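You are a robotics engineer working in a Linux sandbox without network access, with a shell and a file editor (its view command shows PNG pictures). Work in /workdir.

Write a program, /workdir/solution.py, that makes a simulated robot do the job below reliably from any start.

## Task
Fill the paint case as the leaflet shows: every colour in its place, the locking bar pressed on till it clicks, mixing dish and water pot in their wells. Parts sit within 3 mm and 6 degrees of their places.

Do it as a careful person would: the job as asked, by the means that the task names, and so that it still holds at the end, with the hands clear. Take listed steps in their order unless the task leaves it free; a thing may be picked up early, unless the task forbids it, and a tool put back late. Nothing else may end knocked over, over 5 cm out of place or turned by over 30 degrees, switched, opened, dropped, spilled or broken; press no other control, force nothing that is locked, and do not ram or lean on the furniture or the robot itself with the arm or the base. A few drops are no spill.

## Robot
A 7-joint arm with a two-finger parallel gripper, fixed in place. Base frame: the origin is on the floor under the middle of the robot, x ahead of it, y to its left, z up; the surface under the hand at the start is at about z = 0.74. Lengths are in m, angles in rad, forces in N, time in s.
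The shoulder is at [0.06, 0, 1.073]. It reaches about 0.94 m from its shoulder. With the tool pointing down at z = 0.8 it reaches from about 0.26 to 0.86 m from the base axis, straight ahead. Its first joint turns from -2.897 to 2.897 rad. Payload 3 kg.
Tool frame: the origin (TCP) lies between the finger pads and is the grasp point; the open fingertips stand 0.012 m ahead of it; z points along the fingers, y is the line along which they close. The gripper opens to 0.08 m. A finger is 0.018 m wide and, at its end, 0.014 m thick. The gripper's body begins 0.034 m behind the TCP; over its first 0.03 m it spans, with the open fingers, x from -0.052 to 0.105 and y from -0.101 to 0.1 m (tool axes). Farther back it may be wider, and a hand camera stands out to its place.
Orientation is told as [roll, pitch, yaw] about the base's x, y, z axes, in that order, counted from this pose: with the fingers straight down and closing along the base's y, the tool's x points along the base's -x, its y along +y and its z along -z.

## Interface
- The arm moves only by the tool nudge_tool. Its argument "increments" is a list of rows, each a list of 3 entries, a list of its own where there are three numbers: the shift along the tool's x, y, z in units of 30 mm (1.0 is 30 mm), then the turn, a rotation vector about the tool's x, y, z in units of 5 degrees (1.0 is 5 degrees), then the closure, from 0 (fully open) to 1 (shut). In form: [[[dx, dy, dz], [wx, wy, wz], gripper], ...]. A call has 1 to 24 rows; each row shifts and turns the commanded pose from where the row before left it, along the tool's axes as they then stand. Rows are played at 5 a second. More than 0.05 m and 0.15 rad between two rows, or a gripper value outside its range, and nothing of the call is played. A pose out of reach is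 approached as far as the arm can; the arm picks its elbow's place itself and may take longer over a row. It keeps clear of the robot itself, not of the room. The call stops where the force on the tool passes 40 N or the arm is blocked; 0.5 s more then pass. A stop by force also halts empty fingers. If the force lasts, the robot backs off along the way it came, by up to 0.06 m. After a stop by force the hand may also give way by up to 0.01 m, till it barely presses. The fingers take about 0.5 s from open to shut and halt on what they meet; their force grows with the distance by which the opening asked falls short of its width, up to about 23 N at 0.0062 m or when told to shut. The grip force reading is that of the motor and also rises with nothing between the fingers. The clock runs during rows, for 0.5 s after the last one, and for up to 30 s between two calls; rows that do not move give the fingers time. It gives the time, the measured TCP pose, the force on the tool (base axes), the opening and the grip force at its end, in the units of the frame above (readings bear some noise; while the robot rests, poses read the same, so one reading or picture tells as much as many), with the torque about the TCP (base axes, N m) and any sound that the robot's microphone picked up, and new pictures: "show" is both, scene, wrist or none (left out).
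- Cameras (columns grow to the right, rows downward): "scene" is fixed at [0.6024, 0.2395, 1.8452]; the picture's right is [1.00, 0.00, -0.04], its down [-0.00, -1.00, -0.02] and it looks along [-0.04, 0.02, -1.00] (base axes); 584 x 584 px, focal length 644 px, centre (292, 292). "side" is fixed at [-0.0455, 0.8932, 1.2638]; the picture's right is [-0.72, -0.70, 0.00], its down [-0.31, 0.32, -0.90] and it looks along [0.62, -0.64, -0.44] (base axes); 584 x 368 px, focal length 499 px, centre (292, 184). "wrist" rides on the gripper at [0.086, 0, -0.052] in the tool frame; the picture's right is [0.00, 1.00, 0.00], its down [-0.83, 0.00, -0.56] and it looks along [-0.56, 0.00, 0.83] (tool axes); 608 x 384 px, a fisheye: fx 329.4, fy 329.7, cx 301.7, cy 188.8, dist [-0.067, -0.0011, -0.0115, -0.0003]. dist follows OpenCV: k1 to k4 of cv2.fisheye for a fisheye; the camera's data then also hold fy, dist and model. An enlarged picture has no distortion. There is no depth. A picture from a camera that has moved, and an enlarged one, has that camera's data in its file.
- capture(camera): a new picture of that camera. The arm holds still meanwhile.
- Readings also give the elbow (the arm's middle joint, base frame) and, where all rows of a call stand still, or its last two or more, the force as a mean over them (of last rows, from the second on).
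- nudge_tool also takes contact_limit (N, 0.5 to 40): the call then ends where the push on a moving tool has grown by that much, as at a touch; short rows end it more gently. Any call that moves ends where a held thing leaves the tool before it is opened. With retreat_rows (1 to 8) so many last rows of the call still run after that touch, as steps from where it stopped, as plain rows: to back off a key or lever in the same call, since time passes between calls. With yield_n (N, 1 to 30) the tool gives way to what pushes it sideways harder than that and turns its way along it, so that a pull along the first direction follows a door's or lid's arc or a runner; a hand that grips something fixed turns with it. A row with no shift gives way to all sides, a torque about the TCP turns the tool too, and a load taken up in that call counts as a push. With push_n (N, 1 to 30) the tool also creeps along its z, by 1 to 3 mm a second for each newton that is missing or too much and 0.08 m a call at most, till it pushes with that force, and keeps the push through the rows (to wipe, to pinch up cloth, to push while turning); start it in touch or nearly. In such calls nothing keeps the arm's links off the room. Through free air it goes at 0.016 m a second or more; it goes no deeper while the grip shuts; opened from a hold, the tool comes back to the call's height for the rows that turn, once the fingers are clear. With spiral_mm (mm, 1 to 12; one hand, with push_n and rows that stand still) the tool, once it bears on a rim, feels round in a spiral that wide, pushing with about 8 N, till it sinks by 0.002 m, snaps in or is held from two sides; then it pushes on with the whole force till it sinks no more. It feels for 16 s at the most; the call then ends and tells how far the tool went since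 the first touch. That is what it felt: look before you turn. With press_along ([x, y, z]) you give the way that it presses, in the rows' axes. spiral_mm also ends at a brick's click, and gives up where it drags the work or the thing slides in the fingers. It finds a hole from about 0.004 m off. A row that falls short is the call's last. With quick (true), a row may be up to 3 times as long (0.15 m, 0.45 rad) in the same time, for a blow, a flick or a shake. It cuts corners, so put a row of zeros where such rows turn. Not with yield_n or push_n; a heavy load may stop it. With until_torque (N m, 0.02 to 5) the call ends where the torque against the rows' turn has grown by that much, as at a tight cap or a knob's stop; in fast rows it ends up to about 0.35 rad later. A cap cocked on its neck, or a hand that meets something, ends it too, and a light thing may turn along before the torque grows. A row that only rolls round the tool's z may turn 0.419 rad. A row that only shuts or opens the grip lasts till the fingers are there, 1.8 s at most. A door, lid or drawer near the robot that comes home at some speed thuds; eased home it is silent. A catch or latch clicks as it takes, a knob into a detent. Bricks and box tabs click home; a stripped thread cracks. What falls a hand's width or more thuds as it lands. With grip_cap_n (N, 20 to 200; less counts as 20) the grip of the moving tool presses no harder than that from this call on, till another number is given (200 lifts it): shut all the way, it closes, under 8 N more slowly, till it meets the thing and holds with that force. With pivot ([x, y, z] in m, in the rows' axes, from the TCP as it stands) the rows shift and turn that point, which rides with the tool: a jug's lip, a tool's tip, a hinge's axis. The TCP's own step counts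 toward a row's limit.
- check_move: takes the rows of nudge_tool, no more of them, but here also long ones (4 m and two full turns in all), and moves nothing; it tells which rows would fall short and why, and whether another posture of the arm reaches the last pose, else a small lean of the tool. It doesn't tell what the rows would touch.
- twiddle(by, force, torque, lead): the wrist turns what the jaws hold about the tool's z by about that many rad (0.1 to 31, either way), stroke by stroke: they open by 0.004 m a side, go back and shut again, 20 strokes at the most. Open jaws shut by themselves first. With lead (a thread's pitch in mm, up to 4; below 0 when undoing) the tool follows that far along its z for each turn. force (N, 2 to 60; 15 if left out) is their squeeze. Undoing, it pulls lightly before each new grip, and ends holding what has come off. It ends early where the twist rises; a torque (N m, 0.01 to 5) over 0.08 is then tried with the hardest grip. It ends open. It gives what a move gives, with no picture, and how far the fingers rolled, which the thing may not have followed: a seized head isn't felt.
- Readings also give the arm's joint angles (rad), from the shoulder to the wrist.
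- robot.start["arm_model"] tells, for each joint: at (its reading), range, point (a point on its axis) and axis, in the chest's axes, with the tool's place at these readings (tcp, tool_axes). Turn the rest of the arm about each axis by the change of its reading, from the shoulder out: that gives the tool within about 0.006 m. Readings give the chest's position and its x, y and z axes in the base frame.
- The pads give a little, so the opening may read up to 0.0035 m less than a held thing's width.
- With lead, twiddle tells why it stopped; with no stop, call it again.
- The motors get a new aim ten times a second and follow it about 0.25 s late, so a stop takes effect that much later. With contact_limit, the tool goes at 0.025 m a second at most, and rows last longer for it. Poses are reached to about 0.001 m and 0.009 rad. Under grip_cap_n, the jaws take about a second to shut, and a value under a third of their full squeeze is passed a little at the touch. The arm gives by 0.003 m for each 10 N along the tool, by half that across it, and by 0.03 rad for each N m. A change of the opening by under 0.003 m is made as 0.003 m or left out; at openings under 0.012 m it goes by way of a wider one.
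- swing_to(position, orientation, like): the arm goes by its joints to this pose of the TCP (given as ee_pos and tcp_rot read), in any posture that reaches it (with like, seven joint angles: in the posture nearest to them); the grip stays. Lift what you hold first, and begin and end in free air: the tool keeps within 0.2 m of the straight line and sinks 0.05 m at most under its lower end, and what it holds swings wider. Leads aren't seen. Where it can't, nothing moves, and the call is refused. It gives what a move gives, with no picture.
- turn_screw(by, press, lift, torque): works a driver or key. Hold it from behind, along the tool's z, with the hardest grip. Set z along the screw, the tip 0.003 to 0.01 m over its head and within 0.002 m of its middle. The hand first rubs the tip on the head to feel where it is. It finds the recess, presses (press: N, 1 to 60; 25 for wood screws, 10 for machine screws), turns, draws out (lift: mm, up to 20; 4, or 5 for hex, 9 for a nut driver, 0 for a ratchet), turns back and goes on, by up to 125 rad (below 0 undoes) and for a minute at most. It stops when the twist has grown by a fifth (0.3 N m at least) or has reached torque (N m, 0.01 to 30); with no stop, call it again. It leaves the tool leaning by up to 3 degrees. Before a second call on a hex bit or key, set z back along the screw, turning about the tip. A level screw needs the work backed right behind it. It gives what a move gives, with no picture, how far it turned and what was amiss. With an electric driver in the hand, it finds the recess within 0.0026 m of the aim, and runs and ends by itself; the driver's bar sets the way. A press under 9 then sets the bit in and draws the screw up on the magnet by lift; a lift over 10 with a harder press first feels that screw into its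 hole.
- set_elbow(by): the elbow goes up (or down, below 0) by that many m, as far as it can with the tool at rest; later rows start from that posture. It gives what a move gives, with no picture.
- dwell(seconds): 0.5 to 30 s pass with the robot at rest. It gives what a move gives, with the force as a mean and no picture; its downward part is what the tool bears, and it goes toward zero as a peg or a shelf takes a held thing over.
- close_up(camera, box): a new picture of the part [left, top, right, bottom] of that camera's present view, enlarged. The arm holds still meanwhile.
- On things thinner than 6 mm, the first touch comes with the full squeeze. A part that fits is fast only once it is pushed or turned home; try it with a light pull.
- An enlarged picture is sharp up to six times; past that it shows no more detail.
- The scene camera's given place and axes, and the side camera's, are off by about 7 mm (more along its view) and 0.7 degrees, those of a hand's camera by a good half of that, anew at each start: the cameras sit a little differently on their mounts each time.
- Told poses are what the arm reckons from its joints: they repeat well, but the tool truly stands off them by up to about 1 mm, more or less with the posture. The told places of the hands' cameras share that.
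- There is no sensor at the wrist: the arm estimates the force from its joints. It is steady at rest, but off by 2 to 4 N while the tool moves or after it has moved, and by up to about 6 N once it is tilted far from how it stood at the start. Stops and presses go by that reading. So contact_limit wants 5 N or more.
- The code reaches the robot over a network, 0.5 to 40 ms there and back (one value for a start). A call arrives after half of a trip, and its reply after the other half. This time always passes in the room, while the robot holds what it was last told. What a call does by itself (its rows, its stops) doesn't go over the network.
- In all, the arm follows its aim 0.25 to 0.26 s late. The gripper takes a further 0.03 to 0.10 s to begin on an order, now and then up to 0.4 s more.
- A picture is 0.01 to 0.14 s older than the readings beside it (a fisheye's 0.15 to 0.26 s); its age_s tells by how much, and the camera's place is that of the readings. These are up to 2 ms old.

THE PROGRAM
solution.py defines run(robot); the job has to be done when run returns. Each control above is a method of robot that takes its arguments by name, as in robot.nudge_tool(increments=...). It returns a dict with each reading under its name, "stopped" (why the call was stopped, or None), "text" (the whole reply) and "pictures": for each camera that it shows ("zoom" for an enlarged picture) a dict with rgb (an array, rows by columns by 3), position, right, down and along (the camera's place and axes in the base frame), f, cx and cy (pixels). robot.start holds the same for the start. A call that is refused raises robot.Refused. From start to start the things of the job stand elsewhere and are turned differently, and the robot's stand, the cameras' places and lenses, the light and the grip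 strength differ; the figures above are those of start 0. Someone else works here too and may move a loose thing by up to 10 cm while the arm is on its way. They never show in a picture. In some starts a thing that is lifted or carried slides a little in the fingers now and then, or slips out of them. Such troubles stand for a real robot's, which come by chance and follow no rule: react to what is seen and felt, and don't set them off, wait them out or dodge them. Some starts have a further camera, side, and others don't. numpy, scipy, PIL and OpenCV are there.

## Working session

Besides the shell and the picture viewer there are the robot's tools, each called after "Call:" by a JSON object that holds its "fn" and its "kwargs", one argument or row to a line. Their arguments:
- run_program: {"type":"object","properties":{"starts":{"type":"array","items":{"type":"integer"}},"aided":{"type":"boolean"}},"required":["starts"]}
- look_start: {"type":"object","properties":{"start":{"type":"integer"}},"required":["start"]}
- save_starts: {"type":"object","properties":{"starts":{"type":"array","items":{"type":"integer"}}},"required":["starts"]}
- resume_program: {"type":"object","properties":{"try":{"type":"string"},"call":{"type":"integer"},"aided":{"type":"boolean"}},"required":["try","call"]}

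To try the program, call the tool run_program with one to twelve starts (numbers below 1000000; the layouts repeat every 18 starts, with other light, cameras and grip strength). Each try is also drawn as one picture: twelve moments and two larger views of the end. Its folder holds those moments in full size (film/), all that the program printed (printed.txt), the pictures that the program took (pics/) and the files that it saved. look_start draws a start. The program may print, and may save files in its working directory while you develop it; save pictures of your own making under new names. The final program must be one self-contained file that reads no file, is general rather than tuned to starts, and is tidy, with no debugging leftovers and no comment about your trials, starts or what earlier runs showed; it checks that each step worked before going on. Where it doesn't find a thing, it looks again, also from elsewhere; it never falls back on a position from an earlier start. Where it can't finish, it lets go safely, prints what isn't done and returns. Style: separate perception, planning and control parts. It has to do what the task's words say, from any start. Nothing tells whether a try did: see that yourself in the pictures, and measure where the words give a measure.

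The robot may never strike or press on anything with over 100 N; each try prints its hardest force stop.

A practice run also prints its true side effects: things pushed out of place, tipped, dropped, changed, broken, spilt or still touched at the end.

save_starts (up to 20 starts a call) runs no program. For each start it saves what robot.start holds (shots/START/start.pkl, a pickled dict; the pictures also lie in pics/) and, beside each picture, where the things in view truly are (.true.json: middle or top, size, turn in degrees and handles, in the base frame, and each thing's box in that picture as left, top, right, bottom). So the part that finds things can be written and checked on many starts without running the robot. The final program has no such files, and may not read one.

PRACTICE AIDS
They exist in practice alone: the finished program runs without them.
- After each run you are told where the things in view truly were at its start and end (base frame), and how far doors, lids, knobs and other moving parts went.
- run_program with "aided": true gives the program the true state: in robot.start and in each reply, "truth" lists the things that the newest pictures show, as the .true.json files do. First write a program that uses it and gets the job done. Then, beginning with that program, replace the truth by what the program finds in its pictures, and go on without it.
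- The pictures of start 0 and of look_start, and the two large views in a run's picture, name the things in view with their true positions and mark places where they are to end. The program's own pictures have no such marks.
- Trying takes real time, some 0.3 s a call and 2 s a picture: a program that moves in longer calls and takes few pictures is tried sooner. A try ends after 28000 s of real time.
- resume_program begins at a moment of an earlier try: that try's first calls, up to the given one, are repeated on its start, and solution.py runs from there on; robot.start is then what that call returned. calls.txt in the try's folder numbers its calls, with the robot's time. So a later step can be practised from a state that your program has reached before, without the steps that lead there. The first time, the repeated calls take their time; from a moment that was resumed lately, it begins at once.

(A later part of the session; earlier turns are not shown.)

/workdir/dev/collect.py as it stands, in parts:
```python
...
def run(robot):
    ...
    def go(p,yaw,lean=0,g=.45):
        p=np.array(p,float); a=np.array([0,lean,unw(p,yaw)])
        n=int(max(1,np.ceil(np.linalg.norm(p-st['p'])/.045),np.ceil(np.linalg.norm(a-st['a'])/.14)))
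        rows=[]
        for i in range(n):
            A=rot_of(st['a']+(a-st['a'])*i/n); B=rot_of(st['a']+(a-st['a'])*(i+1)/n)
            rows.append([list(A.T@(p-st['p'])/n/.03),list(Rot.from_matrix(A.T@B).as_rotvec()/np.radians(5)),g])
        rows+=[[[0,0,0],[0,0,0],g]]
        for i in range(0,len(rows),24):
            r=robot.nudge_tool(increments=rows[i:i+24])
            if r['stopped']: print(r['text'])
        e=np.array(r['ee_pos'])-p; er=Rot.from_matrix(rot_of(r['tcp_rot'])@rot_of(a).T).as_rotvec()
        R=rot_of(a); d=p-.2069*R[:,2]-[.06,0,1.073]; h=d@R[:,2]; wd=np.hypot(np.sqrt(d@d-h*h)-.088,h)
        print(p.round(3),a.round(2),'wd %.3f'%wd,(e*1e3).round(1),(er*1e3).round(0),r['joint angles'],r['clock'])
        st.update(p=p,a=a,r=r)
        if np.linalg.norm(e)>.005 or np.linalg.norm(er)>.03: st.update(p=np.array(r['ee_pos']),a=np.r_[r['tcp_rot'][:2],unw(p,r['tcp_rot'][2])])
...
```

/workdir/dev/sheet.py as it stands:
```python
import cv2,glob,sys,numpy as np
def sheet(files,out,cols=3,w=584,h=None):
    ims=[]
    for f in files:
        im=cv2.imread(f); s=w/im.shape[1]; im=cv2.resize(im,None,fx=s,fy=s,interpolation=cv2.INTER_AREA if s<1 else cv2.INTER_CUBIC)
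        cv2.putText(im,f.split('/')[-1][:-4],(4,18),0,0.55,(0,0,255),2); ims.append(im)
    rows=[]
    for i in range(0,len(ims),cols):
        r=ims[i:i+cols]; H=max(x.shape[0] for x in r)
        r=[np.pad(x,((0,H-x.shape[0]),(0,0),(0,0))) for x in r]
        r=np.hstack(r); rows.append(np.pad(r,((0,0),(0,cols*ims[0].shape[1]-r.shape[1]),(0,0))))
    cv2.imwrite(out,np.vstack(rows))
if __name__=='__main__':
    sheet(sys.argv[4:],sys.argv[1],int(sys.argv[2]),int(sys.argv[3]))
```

Call:
{"fn": "run_program", "kwargs": {
  "starts": [0,3,6,7,8,10],
  "aided": true
}}

```text
start 0: the program ran to its end; ended at 64 s after 36 calls; force stops 0; side effects: none; picture: runs/006_start0/film.png
truly, at the start (base frame, m): paint case middle [0.62, 0.27, 0.755], turned -90.0 degrees; white paint pan middle [0.622, 0.067, 0.754], turned -164.0 degrees; yellow paint pan middle [0.482, 0.539, 0.753], turned 12.0 degrees; orange paint pan middle [0.505, -0.026, 0.754], turned 146.0 degrees; red paint pan middle [0.564, 0.531, 0.754], turned -137.0 degrees; pink paint pan middle [0.571, 0.585, 0.754], turned 161.0 degrees; purple paint pan middle [0.525, -0.08, 0.754], turned -96.0 degrees; blue paint pan middle [0.535, 0.075, 0.754], turned 27.0 degrees; teal paint pan middle [0.615, -0.11, 0.754], turned -100.0 degrees; green paint pan middle [0.665, 0.48, 0.754], turned -82.0 degrees; brown paint pan middle [0.57, -0.028, 0.754], turned 152.0 degrees; grey paint pan middle [0.64, 0.559, 0.754], turned -93.0 degrees; black paint pan middle [0.577, 0.476, 0.754], turned 13.0 degrees; mixing dish middle [0.695, -0.01, 0.754], turned -87.0 degrees; water pot middle [0.74, 0.51, 0.771], turned -90.0 degrees; locking bar middle [0.63, 0.635, 0.757], turned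 0.0 degrees
truly, at the end (base frame, m): paint case middle [0.62, 0.27, 0.755], turned -90.0 degrees; white paint pan middle [0.622, 0.067, 0.754], turned -164.0 degrees; yellow paint pan middle [0.482, 0.539, 0.753], turned 12.0 degrees; orange paint pan middle [0.505, -0.026, 0.754], turned 146.0 degrees; red paint pan middle [0.564, 0.531, 0.754], turned -137.0 degrees; pink paint pan middle [0.571, 0.585, 0.754], turned 161.0 degrees; purple paint pan middle [0.525, -0.08, 0.754], turned -96.0 degrees; blue paint pan middle [0.535, 0.075, 0.754], turned 27.0 degrees; teal paint pan middle [0.615, -0.11, 0.754], turned -100.0 degrees; green paint pan middle [0.665, 0.48, 0.754], turned -82.0 degrees; brown paint pan middle [0.57, -0.028, 0.754], turned 152.0 degrees; grey paint pan middle [0.64, 0.559, 0.754], turned -93.0 degrees; black paint pan middle [0.577, 0.476, 0.754], turned 13.0 degrees; mixing dish middle [0.695, -0.01, 0.754], turned -87.0 degrees; water pot middle [0.74, 0.51, 0.771], turned -90.0 degrees; locking bar middle [0.63, 0.635, 0.757], turned 0.0 degrees
[ 0.33 -0.15  1.05] [ 0.  0. -0.] wd 0.287 [ 0.2 -0.3  0.4] [-0. -2.  0.] [-0.12, -0.812, -0.37, 2.796, -0.293, 1.138, -0.257] 2.2
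[0.61  0.27  0.915] [0. 0. 0.] wd 0.527 [-0.8 -0.3 -1.3] [ 0. -2.  2.] [0.374, 0.386, 0.087, 1.977, -0.049, 0.78, 0.487] 5.6
[0.6   0.21  0.855] [ 0.    0.   -1.57] wd 0.492 [-0.6 -0.1 -1.1] [2. 0. 2.] [0.59, 0.428, -0.218, 2.114, 0.157, 0.616, 1.833] 8.8
[0.6   0.33  0.855] [0.   0.   1.57] wd 0.545 [-0.7 -0.2 -0.5] [-3. -0.  3.] [0.201, 0.578, 0.37, 1.888, -0.304, 0.731, -0.829] 14.2
[0.56  0.27  0.875] [0.   0.45 2.94] wd 0.420 [-0.1 -0.3 -0.9] [2. 1. 6.] [0.185, 0.33, 0.288, 2.272, -1.126, 0.391, -1.48] 17.1
[0.56  0.27  0.835] [0.  0.4 0. ] wd 0.558 [-1.3 -0.3 -1. ] [-2.  3.  1.] [0.297, 0.59, 0.166, 1.84, 0.087, 1.086, 0.396] 22.3
[0.56  0.27  0.875] [0.  0.4 0. ] wd 0.558 [-1.3  0.1 -1.3] [-2.  1.  3.] [0.291, 0.52, 0.171, 1.838, 0.094, 1.155, 0.4] 23.3
[0.482 0.539 0.865] [0.   0.   0.21] wd 0.597 [-2.1  0.  -1.3] [1. 4. 5.] [0.733, 0.668, 0.202, 1.662, -0.166, 0.827, 0.791] 25.6
[ 0.57  -0.028  0.865] [ 0.    0.   -0.49] wd 0.423 [-0.4 -1.  -0.8] [-4.  2.  4.] [0.072, 0.244, -0.124, 2.363, 0.054, 0.536, 0.393] 28.9
[0.577 0.476 0.865] [0.   0.   0.23] wd 0.615 [-0.4 -1.2 -1.1] [-0.  2.  3.] [0.604, 0.719, 0.169, 1.567, -0.143, 0.869, 0.595] 32.9
[0.64  0.559 0.865] [0.   0.55 3.09] wd 0.655 [-0.8  0.1 -1.6] [-2.  4. -2.] [0.632, 0.956, 0.278, 1.262, -0.958, 0.773, -1.681] 38.6
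[0.622 0.067 0.865] [0.   0.   0.28] wd 0.478 [-0.3 -1.2 -0.9] [-1.  2.  2.] [0.075, 0.367, 0.042, 2.164, -0.028, 0.611, -0.145] 43.6
[0.63  0.635 0.865] [0.   0.55 3.14] wd 0.704 [-2.1 -0.4 -1.4] [-2. -2.  3.] [0.754, 1.187, 0.314, 0.853, -0.915, 0.918, -1.817] 48.6
[ 0.695 -0.01   0.865] [0.   0.   1.62] wd 0.547 [ 0.5  0.  -0.8] [-0.  3.  3.] [-0.246, 0.548, 0.246, 1.88, -0.188, 0.74, -1.522] 52.5
[0.74  0.51  0.885] [0.   0.55 3.79] wd 0.669 [-2.1  0.6 -2.1] [-4. -0.  0.] [0.265, 1.094, 0.565, 1.173, -0.845, 0.51, -2.716] 56.5
[0.665 0.48  0.865] [0.   0.   1.71] wd 0.684 [-1.5 -0.5 -1.8] [ 3.  2. -1.] [0.457, 1.0, 0.349, 1.101, -0.326, 1.091, -0.902] 60.5
[ 0.525 -0.08   0.865] [0.   0.   1.47] wd 0.384 [-0.3 -0.9 -1.3] [ 1.  5. -0.] [-0.456, 0.168, 0.272, 2.492, -0.093, 0.496, -1.573] 63.9

start 3: the program ran to its end; ended at 73 s after 40 calls; force stops 0; side effects: none; picture: runs/006_start3/film.png
truly, at the start (base frame, m): paint case middle [0.703, 0.119, 0.755], turned -90.0 degrees; white paint pan middle [0.718, -0.075, 0.754], turned 126.0 degrees; yellow paint pan middle [0.65, 0.412, 0.754], turned 79.0 degrees; orange paint pan middle [0.622, -0.177, 0.754], turned -119.0 degrees; red paint pan middle [0.58, 0.397, 0.753], turned 154.0 degrees; pink paint pan middle [0.645, 0.358, 0.754], turned -31.0 degrees; purple paint pan middle [0.681, -0.203, 0.754], turned 41.0 degrees; blue paint pan middle [0.578, -0.097, 0.752], turned -24.0 degrees; teal paint pan middle [0.738, -0.167, 0.754], turned 84.0 degrees; green paint pan middle [0.765, 0.33, 0.754], turned -82.0 degrees; brown paint pan middle [0.689, -0.143, 0.754], turned 62.0 degrees; grey paint pan middle [0.765, 0.41, 0.754], turned -96.0 degrees; black paint pan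 middle [0.655, 0.294, 0.754], turned 34.0 degrees; mixing dish middle [0.795, -0.16, 0.754], turned -87.0 degrees; water pot middle [0.84, 0.36, 0.771], turned -90.0 degrees; locking bar middle [0.73, 0.485, 0.757], turned 0.0 degrees
truly, at the end (base frame, m): paint case middle [0.703, 0.119, 0.755], turned -90.0 degrees; white paint pan middle [0.718, -0.075, 0.754], turned 126.0 degrees; yellow paint pan middle [0.65, 0.412, 0.754], turned 79.0 degrees; orange paint pan middle [0.622, -0.177, 0.754], turned -119.0 degrees; red paint pan middle [0.58, 0.397, 0.753], turned 154.0 degrees; pink paint pan middle [0.645, 0.358, 0.754], turned -31.0 degrees; purple paint pan middle [0.681, -0.203, 0.754], turned 41.0 degrees; blue paint pan middle [0.578, -0.097, 0.752], turned -24.0 degrees; teal paint pan middle [0.738, -0.167, 0.754], turned 84.0 degrees; green paint pan middle [0.765, 0.33, 0.754], turned -82.0 degrees; brown paint pan middle [0.689, -0.143, 0.754], turned 62.0 degrees; grey paint pan middle [0.765, 0.41, 0.754], turned -96.0 degrees; black paint pan middle [0.655, 0.294, 0.754], turned 34.0 degrees; mixing dish middle [0.795, -0.16, 0.754], turned -87.0 degrees; water pot middle [0.84, 0.36, 0.771], turned -90.0 degrees; locking bar middle [0.73, 0.485, 0.757], turned 0.0 degrees
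[ 0.33 -0.15  1.05] [ 0.  0. -0.] wd 0.287 [0.  0.4 0.1] [ 2. -2.  0.] [-0.283, -0.778, -0.216, 2.803, -0.168, 1.11, -0.363] 1.3
[0.693 0.119 0.915] [0. 0. 0.] wd 0.558 [ 0.3  0.7 -0.6] [0. 0. 0.] [0.096, 0.471, 0.099, 1.838, -0.059, 0.838, 0.223] 4.5
[0.683 0.059 0.855] [ 0.    0.   -1.57] wd 0.538 [ 0.2  0.8 -0.9] [3. 0. 2.] [0.274, 0.534, -0.188, 1.925, 0.154, 0.695, 1.564] 7.6
[0.683 0.179 0.855] [0.   0.   1.57] wd 0.560 [ 0.1  1.  -0.3] [-3. -2.  2.] [-0.082, 0.625, 0.396, 1.819, -0.337, 0.764, -1.079] 12.9
[0.643 0.119 0.875] [0.   0.45 2.94] wd 0.435 [-0.3  1.  -0.3] [-2.  2.  5.] [-0.155, 0.393, 0.295, 2.213, -1.129, 0.264, -1.791] 15.8
[0.643 0.119 0.835] [0.  0.4 0. ] wd 0.593 [-0.6  0.6 -0.6] [ 4. -2.  3.] [0.038, 0.675, 0.166, 1.681, -0.031, 1.183, 0.204] 21.0
[0.643 0.119 0.875] [0.  0.4 0. ] wd 0.593 [-0.6  1.1 -0.7] [ 4. -4.  5.] [0.035, 0.609, 0.171, 1.681, -0.023, 1.25, 0.202] 21.9
[0.58  0.397 0.865] [0.   0.   2.69] wd 0.566 [-1.1  0.2 -1.1] [-0. -5.  0.] [0.058, 0.709, 0.672, 1.782, -0.574, 0.852, -1.686] 26.6
[ 0.578 -0.097  0.865] [ 0.    0.   -0.42] wd 0.439 [-0.5  0.1  0.1] [ 1.  2. -1.] [-0.243, 0.278, 0.056, 2.309, -0.028, 0.557, 0.255] 31.9
[ 0.689 -0.143  0.865] [0.   0.   1.08] wd 0.557 [-0.1  0.5  0.2] [-5. -2.  2.] [-0.501, 0.574, 0.3, 1.843, -0.243, 0.757, -1.154] 34.9
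[0.655 0.294 0.865] [0.   0.   0.59] wd 0.576 [-1.4  0.3 -0.7] [-4.  2.  4.] [0.194, 0.627, 0.298, 1.756, -0.244, 0.801, 0.012] 37.7
[0.765 0.41  0.865] [0.   0.55 3.04] wd 0.653 [-1.5  0.5 -0.5] [-0. -0.  5.] [0.29, 0.983, 0.391, 1.269, -1.056, 0.693, -1.834] 42.0
[ 0.718 -0.075  0.865] [ 0.    0.   -0.94] wd 0.574 [0.2 0.4 0.8] [ 0. -4.  3.] [-0.066, 0.597, -0.052, 1.768, 0.044, 0.775, 0.799] 49.1
[0.73  0.485 0.865] [0.   0.55 3.14] wd 0.665 [-1.5  1.1 -1.1] [-4. -0.  4.] [0.391, 1.035, 0.422, 1.185, -1.066, 0.731, -1.868] 56.3
[ 0.795 -0.16   0.865] [0.   0.   1.62] wd 0.664 [0.4 0.2 0.6] [-2.  2. -1.] [-0.452, 0.92, 0.351, 1.246, -0.326, 1.033, -1.682] 60.0
[0.84  0.36  0.885] [0.   0.55 3.57] wd 0.678 [-1.2  1.6 -1.1] [ 1. -2.  2.] [0.049, 1.15, 0.623, 1.093, -0.887, 0.557, -2.731] 63.9
[ 0.681 -0.203  0.865] [0.   0.   0.72] wd 0.565 [0.8 1.  0.9] [-2. -1. -1.] [-0.476, 0.581, 0.178, 1.805, -0.141, 0.766, -0.942] 68.8
[0.765 0.33  0.865] [0.   0.55 3.28] wd 0.604 [-0.6  1.4 -0.6] [ 0. -2.  4.] [0.073, 0.869, 0.426, 1.529, -1.105, 0.435, -2.068] 73.4

start 6: the program ran to its end; ended at 60 s after 36 calls; force stops 0; side effects: none; picture: runs/006_start6/film.png
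truly, at the start (base frame, m): paint case middle [0.601, 0.417, 0.755], turned -45.0 degrees; white paint pan middle [0.75, 0.256, 0.754], turned 76.0 degrees; yellow paint pan middle [0.36, 0.456, 0.752], turned 136.0 degrees; orange paint pan middle [0.749, 0.12, 0.754], turned -57.0 degrees; red paint pan middle [0.427, 0.489, 0.754], turned 156.0 degrees; pink paint pan middle [0.378, 0.604, 0.754], turned -51.0 degrees; purple paint pan middle [0.796, 0.096, 0.754], turned -42.0 degrees; blue paint pan middle [0.683, 0.224, 0.754], turned 171.0 degrees; teal paint pan middle [0.859, 0.171, 0.754], turned 143.0 degrees; green paint pan middle [0.484, 0.597, 0.754], turned -37.0 degrees; brown paint pan middle [0.805, 0.223, 0.754], turned -125.0 degrees; grey paint pan middle [0.375, 0.527, 0.754], turned -72.0 degrees; black paint pan middle [0.435, 0.548, 0.754], turned -43.0 degrees; mixing dish middle [0.856, 0.266, 0.754], turned -43.0 degrees; water pot middle [0.516, 0.672, 0.771], turned -45.0 degrees; locking bar middle [0.35, 0.682, 0.757], turned 45.0 degrees
truly, at the end (base frame, m): paint case middle [0.601, 0.417, 0.755], turned -45.0 degrees; white paint pan middle [0.75, 0.256, 0.754], turned 76.0 degrees; yellow paint pan middle [0.36, 0.456, 0.752], turned 136.0 degrees; orange paint pan middle [0.749, 0.12, 0.754], turned -57.0 degrees; red paint pan middle [0.427, 0.489, 0.754], turned 156.0 degrees; pink paint pan middle [0.378, 0.604, 0.754], turned -51.0 degrees; purple paint pan middle [0.796, 0.096, 0.754], turned -42.0 degrees; blue paint pan middle [0.683, 0.224, 0.754], turned 171.0 degrees; teal paint pan middle [0.859, 0.171, 0.754], turned 143.0 degrees; green paint pan middle [0.484, 0.597, 0.754], turned -37.0 degrees;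 brown paint pan middle [0.805, 0.223, 0.754], turned -125.0 degrees; grey paint pan middle [0.375, 0.527, 0.754], turned -72.0 degrees; black paint pan middle [0.435, 0.548, 0.754], turned -43.0 degrees; mixing dish middle [0.856, 0.266, 0.754], turned -43.0 degrees; water pot middle [0.516, 0.672, 0.771], turned -45.0 degrees; locking bar middle [0.35, 0.682, 0.757], turned 45.0 degrees
[ 0.33 -0.15  1.05] [ 0.  0. -0.] wd 0.287 [-0.2 -0.6  0.6] [0. 0. 2.] [0.265, -0.984, -0.703, 2.766, -0.597, 1.285, 0.014] 3.5
[0.594 0.41  0.915] [0.   0.   0.79] wd 0.587 [ 0.6 -0.9  0.1] [-2. -2. -1.] [1.011, 0.588, -0.414, 1.7, 0.281, 0.911, -0.297] 8.0
[0.629 0.36  0.855] [ 0.    0.   -0.79] wd 0.586 [-0.5 -0.5  0.1] [1. 1. 3.] [1.126, 0.778, -0.658, 1.684, 0.59, 0.887, 1.004] 11.9
[0.544 0.445 0.855] [0.   0.   2.36] wd 0.570 [-0.3  0.1  0.2] [1. 1. 2.] [0.801, 0.604, -0.063, 1.785, 0.056, 0.754, -1.649] 17.2
[0.559 0.375 0.875] [0.   0.45 3.73] wd 0.457 [ 0.2 -0.3  0.3] [-0. -3.  3.] [0.52, 0.429, 0.065, 2.22, -0.469, 0.045, -2.693] 20.1
[0.559 0.375 0.835] [0.   0.4  0.79] wd 0.622 [-0.4 -0.6 -0.2] [-6. -2. -1.] [1.124, 0.864, -0.599, 1.51, 0.384, 1.314, -0.353] 25.2
[0.559 0.375 0.875] [0.   0.4  0.79] wd 0.623 [-0.1 -0.4  0.3] [-4. -3.  1.] [1.148, 0.806, -0.637, 1.508, 0.367, 1.377, -0.353] 26.2
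[0.36  0.456 0.865] [0.   0.   2.37] wd 0.458 [-0.1 -1.2  0. ] [3. 0. 1.] [1.306, 0.333, -0.309, 2.241, 0.182, 0.586, -1.515] 29.3
[0.805 0.223 0.865] [0.   0.55 2.53] wd 0.633 [ 0.2 -0.6  0. ] [-5. -0. -1.] [0.789, 0.944, -0.576, 1.457, -0.059, 0.559, -1.997] 32.4
[0.435 0.548 0.865] [0.   0.   2.39] wd 0.576 [-0.9 -0.4 -1. ] [-1. -4.  2.] [1.227, 0.623, -0.284, 1.758, 0.227, 0.792, -1.56] 35.5
[0.375 0.527 0.865] [0.   0.   1.88] wd 0.526 [-0.9 -1.3 -1. ] [-1. -3.  2.] [1.382, 0.506, -0.361, 1.977, 0.265, 0.703, -1.028] 37.0
[0.75  0.256 0.865] [0.   0.   1.33] wd 0.648 [-0.3 -0.9  0. ] [-1. -4.  6.] [0.71, 0.888, -0.49, 1.361, 0.447, 1.0, -1.199] 39.9
[0.35  0.682 0.865] [0.   0.   0.79] wd 0.653 [-1.5 -1.3 -1.3] [-3. -0.  7.] [1.532, 0.915, -0.511, 1.328, 0.469, 1.023, 0.15] 43.4
[0.856 0.266 0.865] [0.   0.55 2.39] wd 0.709 [-0.2 -0.4  0.5] [ 0. -0.  2.] [0.649, 1.241, -0.529, 0.822, -0.028, 0.941, -1.869] 47.8
[0.516 0.672 0.885] [0.   0.55 4.12] wd 0.632 [-1.3 -0.6 -1. ] [-5. -4. -1.] [0.824, 0.864, 0.169, 1.464, -0.339, 0.284, -2.92] 51.1
[0.378 0.604 0.865] [0.   0.   2.25] wd 0.595 [-1.  -1.4 -1. ] [-1.  4.  2.] [1.26, 0.663, -0.199, 1.672, 0.169, 0.826, -1.267] 54.6
[0.796 0.096 0.865] [ 0.    0.   -0.73] wd 0.654 [ 0.8 -1.2 -0.2] [ 0. -3.  3.] [0.632, 1.014, -0.754, 1.292, 0.709, 1.101, 0.534] 59.8

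start 7: the program ran to its end; ended at 57 s after 34 calls; force stops 0; side effects: none; picture: runs/006_start7/film.png
truly, at the start (base frame, m): paint case middle [0.611, 0.213, 0.755], turned -90.0 degrees; white paint pan middle [0.577, -0.079, 0.754], turned 7.0 degrees; yellow paint pan middle [0.515, 0.394, 0.754], turned -153.0 degrees; orange paint pan middle [0.531, -0.159, 0.754], turned -10.0 degrees; red paint pan middle [0.58, 0.538, 0.754], turned 80.0 degrees; pink paint pan middle [0.581, 0.483, 0.754], turned 52.0 degrees; purple paint pan middle [0.591, 0.033, 0.754], turned -170.0 degrees; blue paint pan middle [0.48, 0.0, 0.753], turned 12.0 degrees; teal paint pan middle [0.577, -0.16, 0.754], turned -87.0 degrees; green paint pan middle [0.517, 0.511, 0.754], turned -82.0 degrees; brown paint pan middle [0.634, -0.082, 0.754], turned 6.0 degrees; grey paint pan middle [0.665, 0.51, 0.754], turned -96.0 degrees; black paint pan middle [0.595, 0.43, 0.754], turned -88.0 degrees; mixing dish middle [0.695, -0.06, 0.754], turned -87.0 degrees; water pot middle [0.74, 0.46, 0.771], turned -90.0 degrees; locking bar middle [0.63, 0.585, 0.757], turned 0.0 degrees
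truly, at the end (base frame, m): paint case middle [0.611, 0.213, 0.755], turned -90.0 degrees; white paint pan middle [0.577, -0.079, 0.754], turned 7.0 degrees; yellow paint pan middle [0.515, 0.394, 0.754], turned -153.0 degrees; orange paint pan middle [0.531, -0.159, 0.754], turned -10.0 degrees; red paint pan middle [0.58, 0.538, 0.754], turned 80.0 degrees; pink paint pan middle [0.581, 0.483, 0.754], turned 52.0 degrees; purple paint pan middle [0.591, 0.033, 0.754], turned -170.0 degrees; blue paint pan middle [0.48, 0.0, 0.753], turned 12.0 degrees; teal paint pan middle [0.577, -0.16, 0.754], turned -87.0 degrees; green paint pan middle [0.517, 0.511, 0.754], turned -82.0 degrees; brown paint pan middle [0.634, -0.082, 0.754], turned 6.0 degrees; grey paint pan middle [0.665, 0.51, 0.754], turned -96.0 degrees; black paint pan middle [0.595, 0.43, 0.754], turned -88.0 degrees; mixing dish middle [0.695, -0.06, 0.754], turned -87.0 degrees; water pot middle [0.74, 0.46, 0.771], turned -90.0 degrees; locking bar middle [0.63, 0.585, 0.757], turned 0.0 degrees
[ 0.33 -0.15  1.05] [ 0.  0. -0.] wd 0.287 [-1.1  0.5 -0.1] [2. 0. 2.] [0.127, -0.909, -0.593, 2.782, -0.487, 1.218, -0.086] 3.0
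[0.601 0.213 0.915] [0. 0. 0.] wd 0.496 [-1.1  0.3 -1.4] [-0.  2.  2.] [0.677, 0.319, -0.307, 2.098, 0.141, 0.745, 0.279] 6.1
[0.591 0.153 0.855] [ 0.    0.   -1.57] wd 0.465 [-0.9  0.1 -0.4] [ 2. -0. -2.] [0.85, 0.421, -0.553, 2.203, 0.389, 0.611, 1.583] 9.2
[0.591 0.273 0.855] [0.   0.   1.57] wd 0.509 [-0.6  0.1 -0.7] [-4.  4.  2.] [0.422, 0.459, 0.052, 2.042, -0.042, 0.646, -1.068] 14.6
[0.551 0.213 0.875] [0.   0.45 2.94] wd 0.383 [-0.4  0.4 -1.2] [-0.  0.  1.] [0.476, 0.248, -0.12, 2.398, -1.08, 0.232, -1.55] 17.5
[0.551 0.213 0.835] [0.  0.4 0. ] wd 0.528 [-0.9 -0.2 -0.5] [-4.  5.  2.] [0.557, 0.52, -0.199, 1.958, 0.271, 1.072, 0.187] 22.6
[0.551 0.213 0.875] [0.  0.4 0. ] wd 0.529 [-1.4 -0.1 -1.2] [-3.  3.  5.] [0.56, 0.443, -0.206, 1.96, 0.244, 1.141, 0.208] 23.6
[0.48  0.    0.865] [0.   0.   0.21] wd 0.332 [-1.2 -0.1 -0.6] [-4.  1. -0.] [0.382, 0.044, -0.375, 2.669, 0.031, 0.435, -0.23] 25.4
[ 0.634 -0.082  0.865] [0.  0.  0.1] wd 0.492 [-0.7 -0.5 -0.7] [-4. -0.  5.] [0.248, 0.428, -0.389, 2.11, 0.258, 0.648, -0.428] 27.0
[0.595 0.43  0.865] [0.   0.   1.61] wd 0.598 [-1.  -0.8 -1.1] [-3.  4.  0.] [0.634, 0.665, 0.051, 1.651, -0.044, 0.831, -0.902] 30.9
[0.665 0.51  0.865] [0.   0.55 3.04] wd 0.640 [-1.1 -0.5 -2. ] [-2.  0.  4.] [0.759, 0.874, -0.021, 1.388, -0.709, 0.62, -1.759] 33.8
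[ 0.577 -0.079  0.865] [0.   0.   0.12] wd 0.435 [-0.5  0.8 -1. ] [-2.  1.  2.] [0.295, 0.298, -0.429, 2.318, 0.227, 0.564, -0.433] 39.7
[0.63  0.585 0.865] [0.   0.55 3.14] wd 0.665 [-1.4  0.6 -2. ] [-0.  2.  2.] [0.819, 0.97, 0.042, 1.218, -0.71, 0.693, -1.808] 44.8
[ 0.695 -0.06   0.865] [0.   0.   1.62] wd 0.550 [-1.   1.  -1.4] [ 2.  1. -0.] [-0.031, 0.538, -0.066, 1.878, 0.052, 0.73, -1.749] 48.5
[0.74  0.46  0.885] [0.   0.55 3.74] wd 0.640 [-1.1  1.1 -1.7] [-1.  2.  4.] [0.302, 0.934, 0.358, 1.382, -0.616, 0.358, -2.772] 52.5
[0.581 0.483 0.865] [0.   0.   0.91] wd 0.622 [-0.8  0.9 -1.8] [-3. -0.  1.] [0.836, 0.744, -0.106, 1.518, 0.091, 0.887, -0.209] 57.4

start 8: the program ran to its end; ended at 60 s after 35 calls; force stops 0; side effects: none; picture: runs/006_start8/film.png
truly, at the start (base frame, m): paint case middle [0.46, 0.559, 0.755], turned -45.0 degrees; white paint pan middle [0.561, 0.342, 0.754], turned 68.0 degrees; yellow paint pan middle [0.255, 0.651, 0.754], turned -76.0 degrees; orange paint pan middle [0.612, 0.395, 0.754], turned -167.0 degrees; red paint pan middle [0.187, 0.697, 0.754], turned -46.0 degrees; pink paint pan middle [0.237, 0.746, 0.754], turned -51.0 degrees; purple paint pan middle [0.682, 0.249, 0.754], turned -30.0 degrees; blue paint pan middle [0.52, 0.301, 0.753], turned 93.0 degrees; teal paint pan middle [0.668, 0.37, 0.754], turned -139.0 degrees; green paint pan middle [0.356, 0.69, 0.754], turned -133.0 degrees; brown paint pan middle [0.629, 0.325, 0.754], turned -54.0 degrees; grey paint pan middle [0.286, 0.795, 0.754], turned -51.0 degrees; black paint pan middle [0.293, 0.689, 0.754], turned -43.0 degrees; mixing dish middle [0.711, 0.414, 0.754], turned -42.0 degrees; water pot middle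 [0.375, 0.813, 0.771], turned -45.0 degrees; locking bar middle [0.209, 0.824, 0.757], turned 45.0 degrees
truly, at the end (base frame, m): paint case middle [0.46, 0.559, 0.755], turned -45.0 degrees; white paint pan middle [0.561, 0.342, 0.754], turned 68.0 degrees; yellow paint pan middle [0.255, 0.651, 0.754], turned -76.0 degrees; orange paint pan middle [0.612, 0.395, 0.754], turned -167.0 degrees; red paint pan middle [0.187, 0.697, 0.754], turned -46.0 degrees; pink paint pan middle [0.237, 0.746, 0.754], turned -51.0 degrees; purple paint pan middle [0.682, 0.249, 0.754], turned -30.0 degrees; blue paint pan middle [0.52, 0.301, 0.753], turned 93.0 degrees; teal paint pan middle [0.668, 0.37, 0.754], turned -139.0 degrees; green paint pan middle [0.356, 0.69, 0.754], turned -133.0 degrees; brown paint pan middle [0.629, 0.325, 0.754], turned -54.0 degrees; grey paint pan middle [0.286, 0.795, 0.754], turned -51.0 degrees; black paint pan middle [0.293, 0.689, 0.754], turned -43.0 degrees; mixing dish middle [0.711, 0.414, 0.754], turned -42.0 degrees; water pot middle [0.375, 0.813, 0.771], turned -45.0 degrees; locking bar middle [0.209, 0.824, 0.757], turned 45.0 degrees
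[ 0.33 -0.15  1.05] [ 0.  0. -0.] wd 0.287 [0.  0.6 0.4] [2. 0. 2.] [0.328, -1.03, -0.75, 2.761, -0.644, 1.323, 0.061] 3.5
[0.453 0.552 0.915] [0.   0.   0.79] wd 0.592 [-0.3  0.3  0.9] [ 1.  4. -0.] [1.21, 0.581, -0.3, 1.677, 0.211, 0.915, 0.04] 7.8
[0.488 0.502 0.855] [ 0.    0.   -0.79] wd 0.572 [-0.1  0.3  1.2] [-0.  3.  2.] [1.374, 0.707, -0.574, 1.752, 0.499, 0.834, 1.349] 11.0
[0.403 0.587 0.855] [0.   0.   2.36] wd 0.592 [-0.7  0.4  1.1] [-3. -3.  4.] [1.009, 0.663, 0.038, 1.677, -0.037, 0.803, -1.293] 16.3
[0.418 0.517 0.875] [0.   0.45 3.73] wd 0.467 [-0.5  0.9  0.9] [-5.  1.  1.] [0.96, 0.433, -0.044, 2.149, -0.752, 0.187, -2.089] 19.2
[0.418 0.517 0.835] [0.   0.4  0.79] wd 0.627 [-0.7  0.1 -0.1] [ 3.  4. -0.] [1.182, 0.794, -0.298, 1.494, 0.281, 1.295, 0.005] 24.3
[0.418 0.517 0.875] [0.   0.4  0.79] wd 0.627 [-0.9  0.   0.4] [3. 3. 4.] [1.183, 0.728, -0.304, 1.494, 0.258, 1.356, 0.016] 25.2
[0.52  0.301 0.865] [0.   0.   1.62] wd 0.462 [-0.3 -0.2  0. ] [ 0. -5.  2.] [0.871, 0.34, -0.284, 2.227, 0.164, 0.588, -1.159] 27.3
[0.629 0.325 0.865] [0.  0.  2.2] wd 0.567 [-0.4  0.4  0. ] [ 3. -0.  5.] [0.684, 0.588, -0.18, 1.798, 0.145, 0.768, -1.777] 29.1
[0.293 0.689 0.865] [0.   0.   2.39] wd 0.639 [-1.7 -0.7  0.3] [ 1. -5.  2.] [1.267, 0.785, -0.026, 1.435, 0.017, 0.922, -1.155] 32.3
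[0.286 0.795 0.865] [0.   0.55 3.82] wd 0.663 [-2.4 -0.7  0.5] [ 2. -2. -0.] [1.354, 0.965, -0.047, 1.25, -0.574, 0.548, -2.049] 35.2
[0.561 0.342 0.865] [0.   0.   1.19] wd 0.519 [-0.1  0.   0.4] [-4.  1.  3.] [0.986, 0.496, -0.398, 1.997, 0.284, 0.705, -0.778] 40.1
[0.209 0.824 0.865] [0.   0.55 3.93] wd 0.674 [-1.1 -0.6  0.4] [ 1. -1.  7.] [1.422, 1.011, -0.003, 1.168, -0.588, 0.583, -2.079] 44.8
[0.711 0.414 0.865] [0.   0.   2.41] wd 0.683 [0.7 1.3 0.1] [-3. -0.  6.] [0.606, 0.977, -0.063, 1.089, 0.058, 1.079, -1.873] 48.7
[0.375 0.813 0.885] [0.   0.55 4.34] wd 0.691 [-1.5  0.4  0.7] [-2. -1.  5.] [1.023, 1.115, 0.293, 1.019, -0.422, 0.501, -2.95] 52.4
[0.612 0.395 0.865] [0.   0.   0.23] wd 0.591 [0.4 0.4 0.5] [1. 3. 0.] [1.08, 0.731, -0.541, 1.662, 0.466, 0.881, 0.122] 59.6

start 10: the program ran to its end; ended at 59 s after 35 calls; force stops 0; side effects: none; picture: runs/006_start10/film.png
truly, at the start (base frame, m): paint case middle [0.594, 0.405, 0.755], turned -41.0 degrees; white paint pan middle [0.792, 0.151, 0.754], turned 135.0 degrees; yellow paint pan middle [0.376, 0.47, 0.754], turned -140.0 degrees; orange paint pan middle [0.721, 0.133, 0.754], turned 143.0 degrees; red paint pan middle [0.35, 0.564, 0.754], turned -69.0 degrees; pink paint pan middle [0.434, 0.522, 0.754], turned 63.0 degrees; purple paint pan middle [0.781, 0.103, 0.754], turned -51.0 degrees; blue paint pan middle [0.682, 0.202, 0.754], turned -53.0 degrees; teal paint pan middle [0.841, 0.129, 0.754], turned 14.0 degrees; green paint pan middle [0.484, 0.549, 0.754], turned -132.0 degrees; brown paint pan middle [0.764, 0.202, 0.754], turned 29.0 degrees; grey paint pan middle [0.406, 0.608, 0.754], turned -20.0 degrees; black paint pan middle [0.296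, 0.522, 0.752], turned 154.0 degrees; mixing dish middle [0.852, 0.272, 0.754], turned -42.0 degrees; water pot middle [0.516, 0.672, 0.771], turned -45.0 degrees; locking bar middle [0.35, 0.682, 0.757], turned 45.0 degrees
truly, at the end (base frame, m): paint case middle [0.594, 0.405, 0.755], turned -41.0 degrees; white paint pan middle [0.792, 0.151, 0.754], turned 135.0 degrees; yellow paint pan middle [0.376, 0.47, 0.754], turned -140.0 degrees; orange paint pan middle [0.721, 0.133, 0.754], turned 143.0 degrees; red paint pan middle [0.35, 0.564, 0.754], turned -69.0 degrees; pink paint pan middle [0.434, 0.522, 0.754], turned 63.0 degrees; purple paint pan middle [0.781, 0.103, 0.754], turned -51.0 degrees; blue paint pan middle [0.682, 0.202, 0.754], turned -53.0 degrees; teal paint pan middle [0.841, 0.129, 0.754], turned 14.0 degrees; green paint pan middle [0.484, 0.549, 0.754], turned -132.0 degrees; brown paint pan middle [0.764, 0.202, 0.754], turned 29.0 degrees; grey paint pan middle [0.406, 0.608, 0.754], turned -20.0 degrees; black paint pan middle [0.296, 0.522, 0.752], turned 154.0 degrees; mixing dish middle [0.852, 0.272, 0.754], turned -42.0 degrees; water pot middle [0.516, 0.672, 0.771], turned -45.0 degrees; locking bar middle [0.35, 0.682, 0.757], turned 45.0 degrees
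[ 0.33 -0.15  1.05] [ 0.  0. -0.] wd 0.287 [-0.5  0.  -0.4] [-0. -2.  0.] [-0.049, -0.836, -0.438, 2.796, -0.349, 1.155, -0.206] 1.9
[0.587 0.397 0.915] [0.   0.   0.86] wd 0.575 [-0.1  0.2  0.2] [ 2. -1. -2.] [0.644, 0.51, 0.003, 1.766, -0.002, 0.864, -0.206] 5.7
[0.626 0.351 0.855] [ 0.    0.   -0.72] wd 0.578 [-0.3  0.5  0.8] [ 1.  2. -3.] [0.787, 0.642, -0.26, 1.744, 0.223, 0.784, 1.136] 8.9
[0.536 0.429 0.855] [0.   0.   2.43] wd 0.553 [-0.2  0.1  0.5] [0. 0. 6.] [0.414, 0.592, 0.344, 1.857, -0.283, 0.74, -1.518] 14.2
[0.555 0.36  0.875] [0.   0.45 3.8 ] wd 0.445 [-0.2 -0.3  0.6] [ 5. -1. -1.] [0.143, 0.454, 0.379, 2.211, -0.885, 0.093, -2.478] 17.2
[0.555 0.36  0.835] [0.   0.4  0.86] wd 0.609 [-0.1 -0.1  0.1] [-2.  2. -0.] [0.707, 0.719, -0.066, 1.592, -0.038, 1.229, -0.187] 22.3
[0.555 0.36  0.875] [0.   0.4  0.86] wd 0.610 [-0.4  0.2  0.6] [-1.  1.  2.] [0.707, 0.653, -0.065, 1.59, -0.044, 1.293, -0.19] 23.3
[0.296 0.522 0.865] [0.   0.   2.69] wd 0.485 [-0.9 -0.7  0.3] [ 1. -3.  1.] [0.775, 0.405, 0.37, 2.138, -0.244, 0.635, -1.375] 26.8
[0.764 0.202 0.865] [0.   0.   0.51] wd 0.644 [ 0.2 -0.2 -0.3] [-2.  4. -0.] [0.401, 0.82, -0.162, 1.384, 0.145, 0.955, -0.3] 30.8
[0.406 0.608 0.865] [0.   0.   2.79] wd 0.612 [-1.1 -0.6  0. ] [-1.  4.  1.] [0.761, 0.737, 0.354, 1.576, -0.302, 0.885, -1.569] 34.9
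[0.792 0.151 0.865] [ 0.    0.   -0.79] wd 0.659 [ 0.9  0.9 -0.3] [-4.  1.  3.] [0.475, 0.915, -0.391, 1.272, 0.356, 1.026, 0.819] 41.4
[0.35  0.682 0.865] [0.   0.   0.79] wd 0.653 [-2.1 -1.6  0.7] [-1.  4.  6.] [1.157, 0.831, 0.017, 1.349, -0.012, 0.965, 0.386] 45.4
[0.852 0.272 0.865] [0.   0.55 2.41] wd 0.706 [ 1.   0.4 -0.1] [-3. -0.  4.] [0.45, 1.175, -0.072, 0.827, -0.534, 0.976, -1.717] 49.2
[0.516 0.672 0.885] [0.   0.55 4.12] wd 0.632 [-2.  -0.6 -0.1] [0. 0. 1.] [0.59, 0.932, 0.466, 1.424, -0.789, 0.377, -2.665] 52.6
[0.35  0.564 0.865] [0.   0.   1.94] wd 0.546 [-1.2 -1.6 -0.1] [-6. -2.  6.] [0.892, 0.534, 0.218, 1.894, -0.171, 0.735, -0.737] 56.7
[0.434 0.522 0.865] [0.  0.  1.1] wd 0.554 [-0.4 -1.2  0.3] [-3.  6.  5.] [0.895, 0.545, 0.056, 1.857, -0.038, 0.745, -0.133] 58.7
```

```bash
cd /workdir; python3 dev/sheet.py v/b.png 6 320 $(ls runs/006_start10/pics/*.png | tail -n +4) $(ls runs/006_start7/pics/*zoom.png | tail -n +1 | sed -n '1,3p;9,16p')
```

```text
(no output)
```

View /workdir/v/b.png

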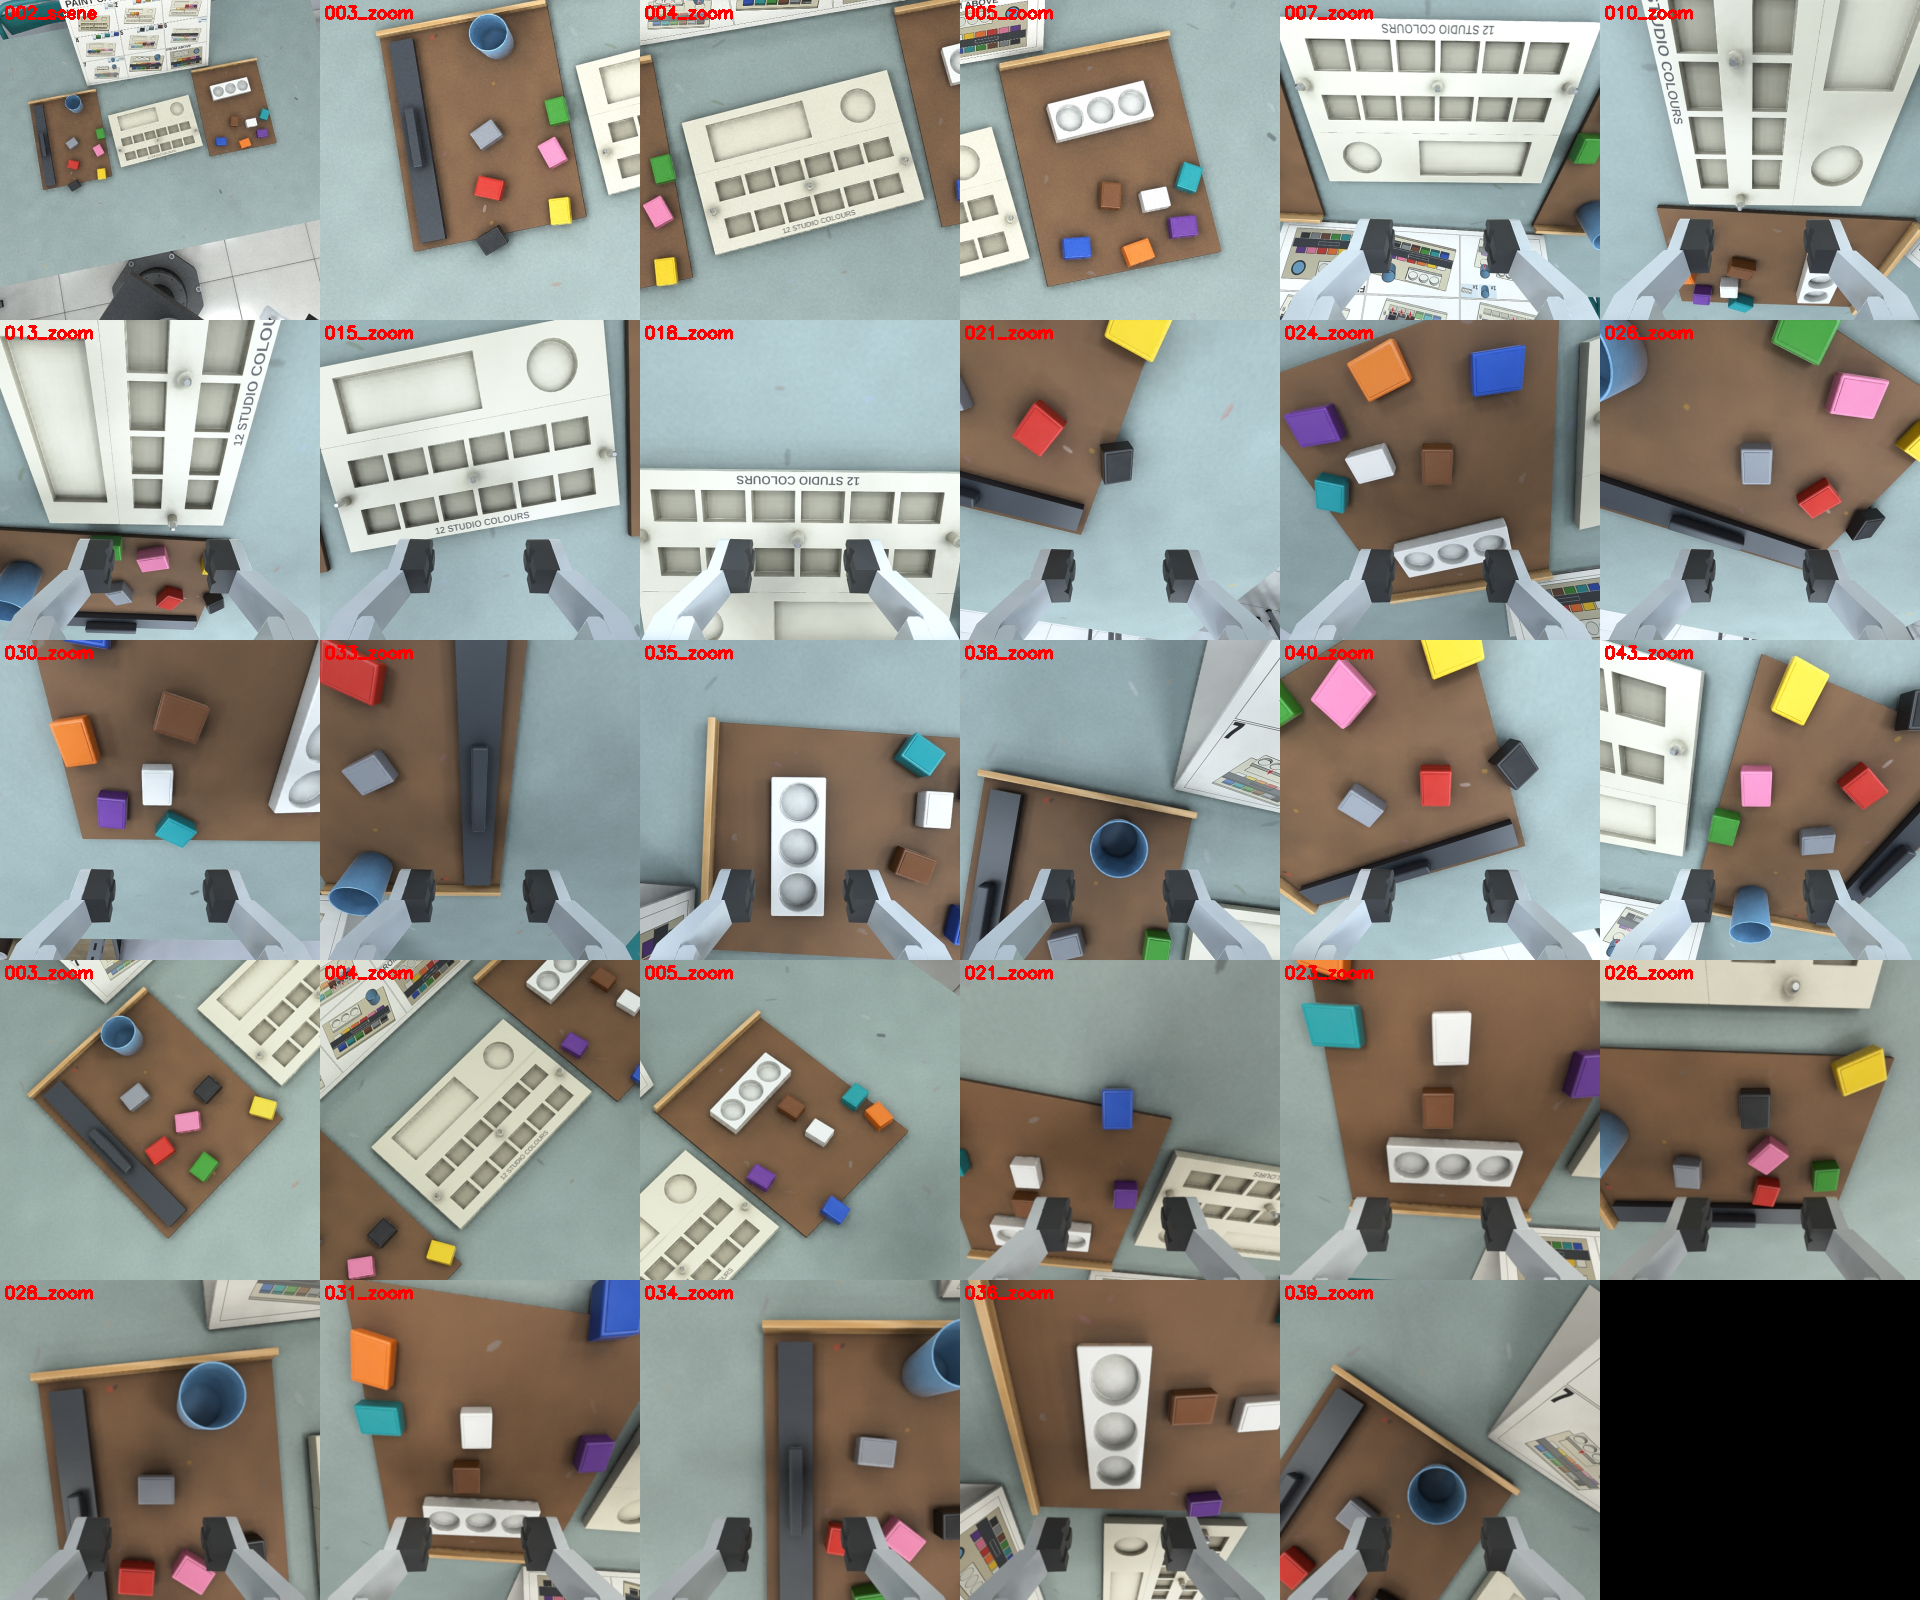

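```bash
cd /workdir; sed -i "s/^        print(p.round(3),a.round(2),'wd/        if np.linalg.norm(e)>.004: print(p.round(3),a.round(2),'wd/" dev/collect.py; cp dev/collect.py solution.py
```

```text
(no output)
```

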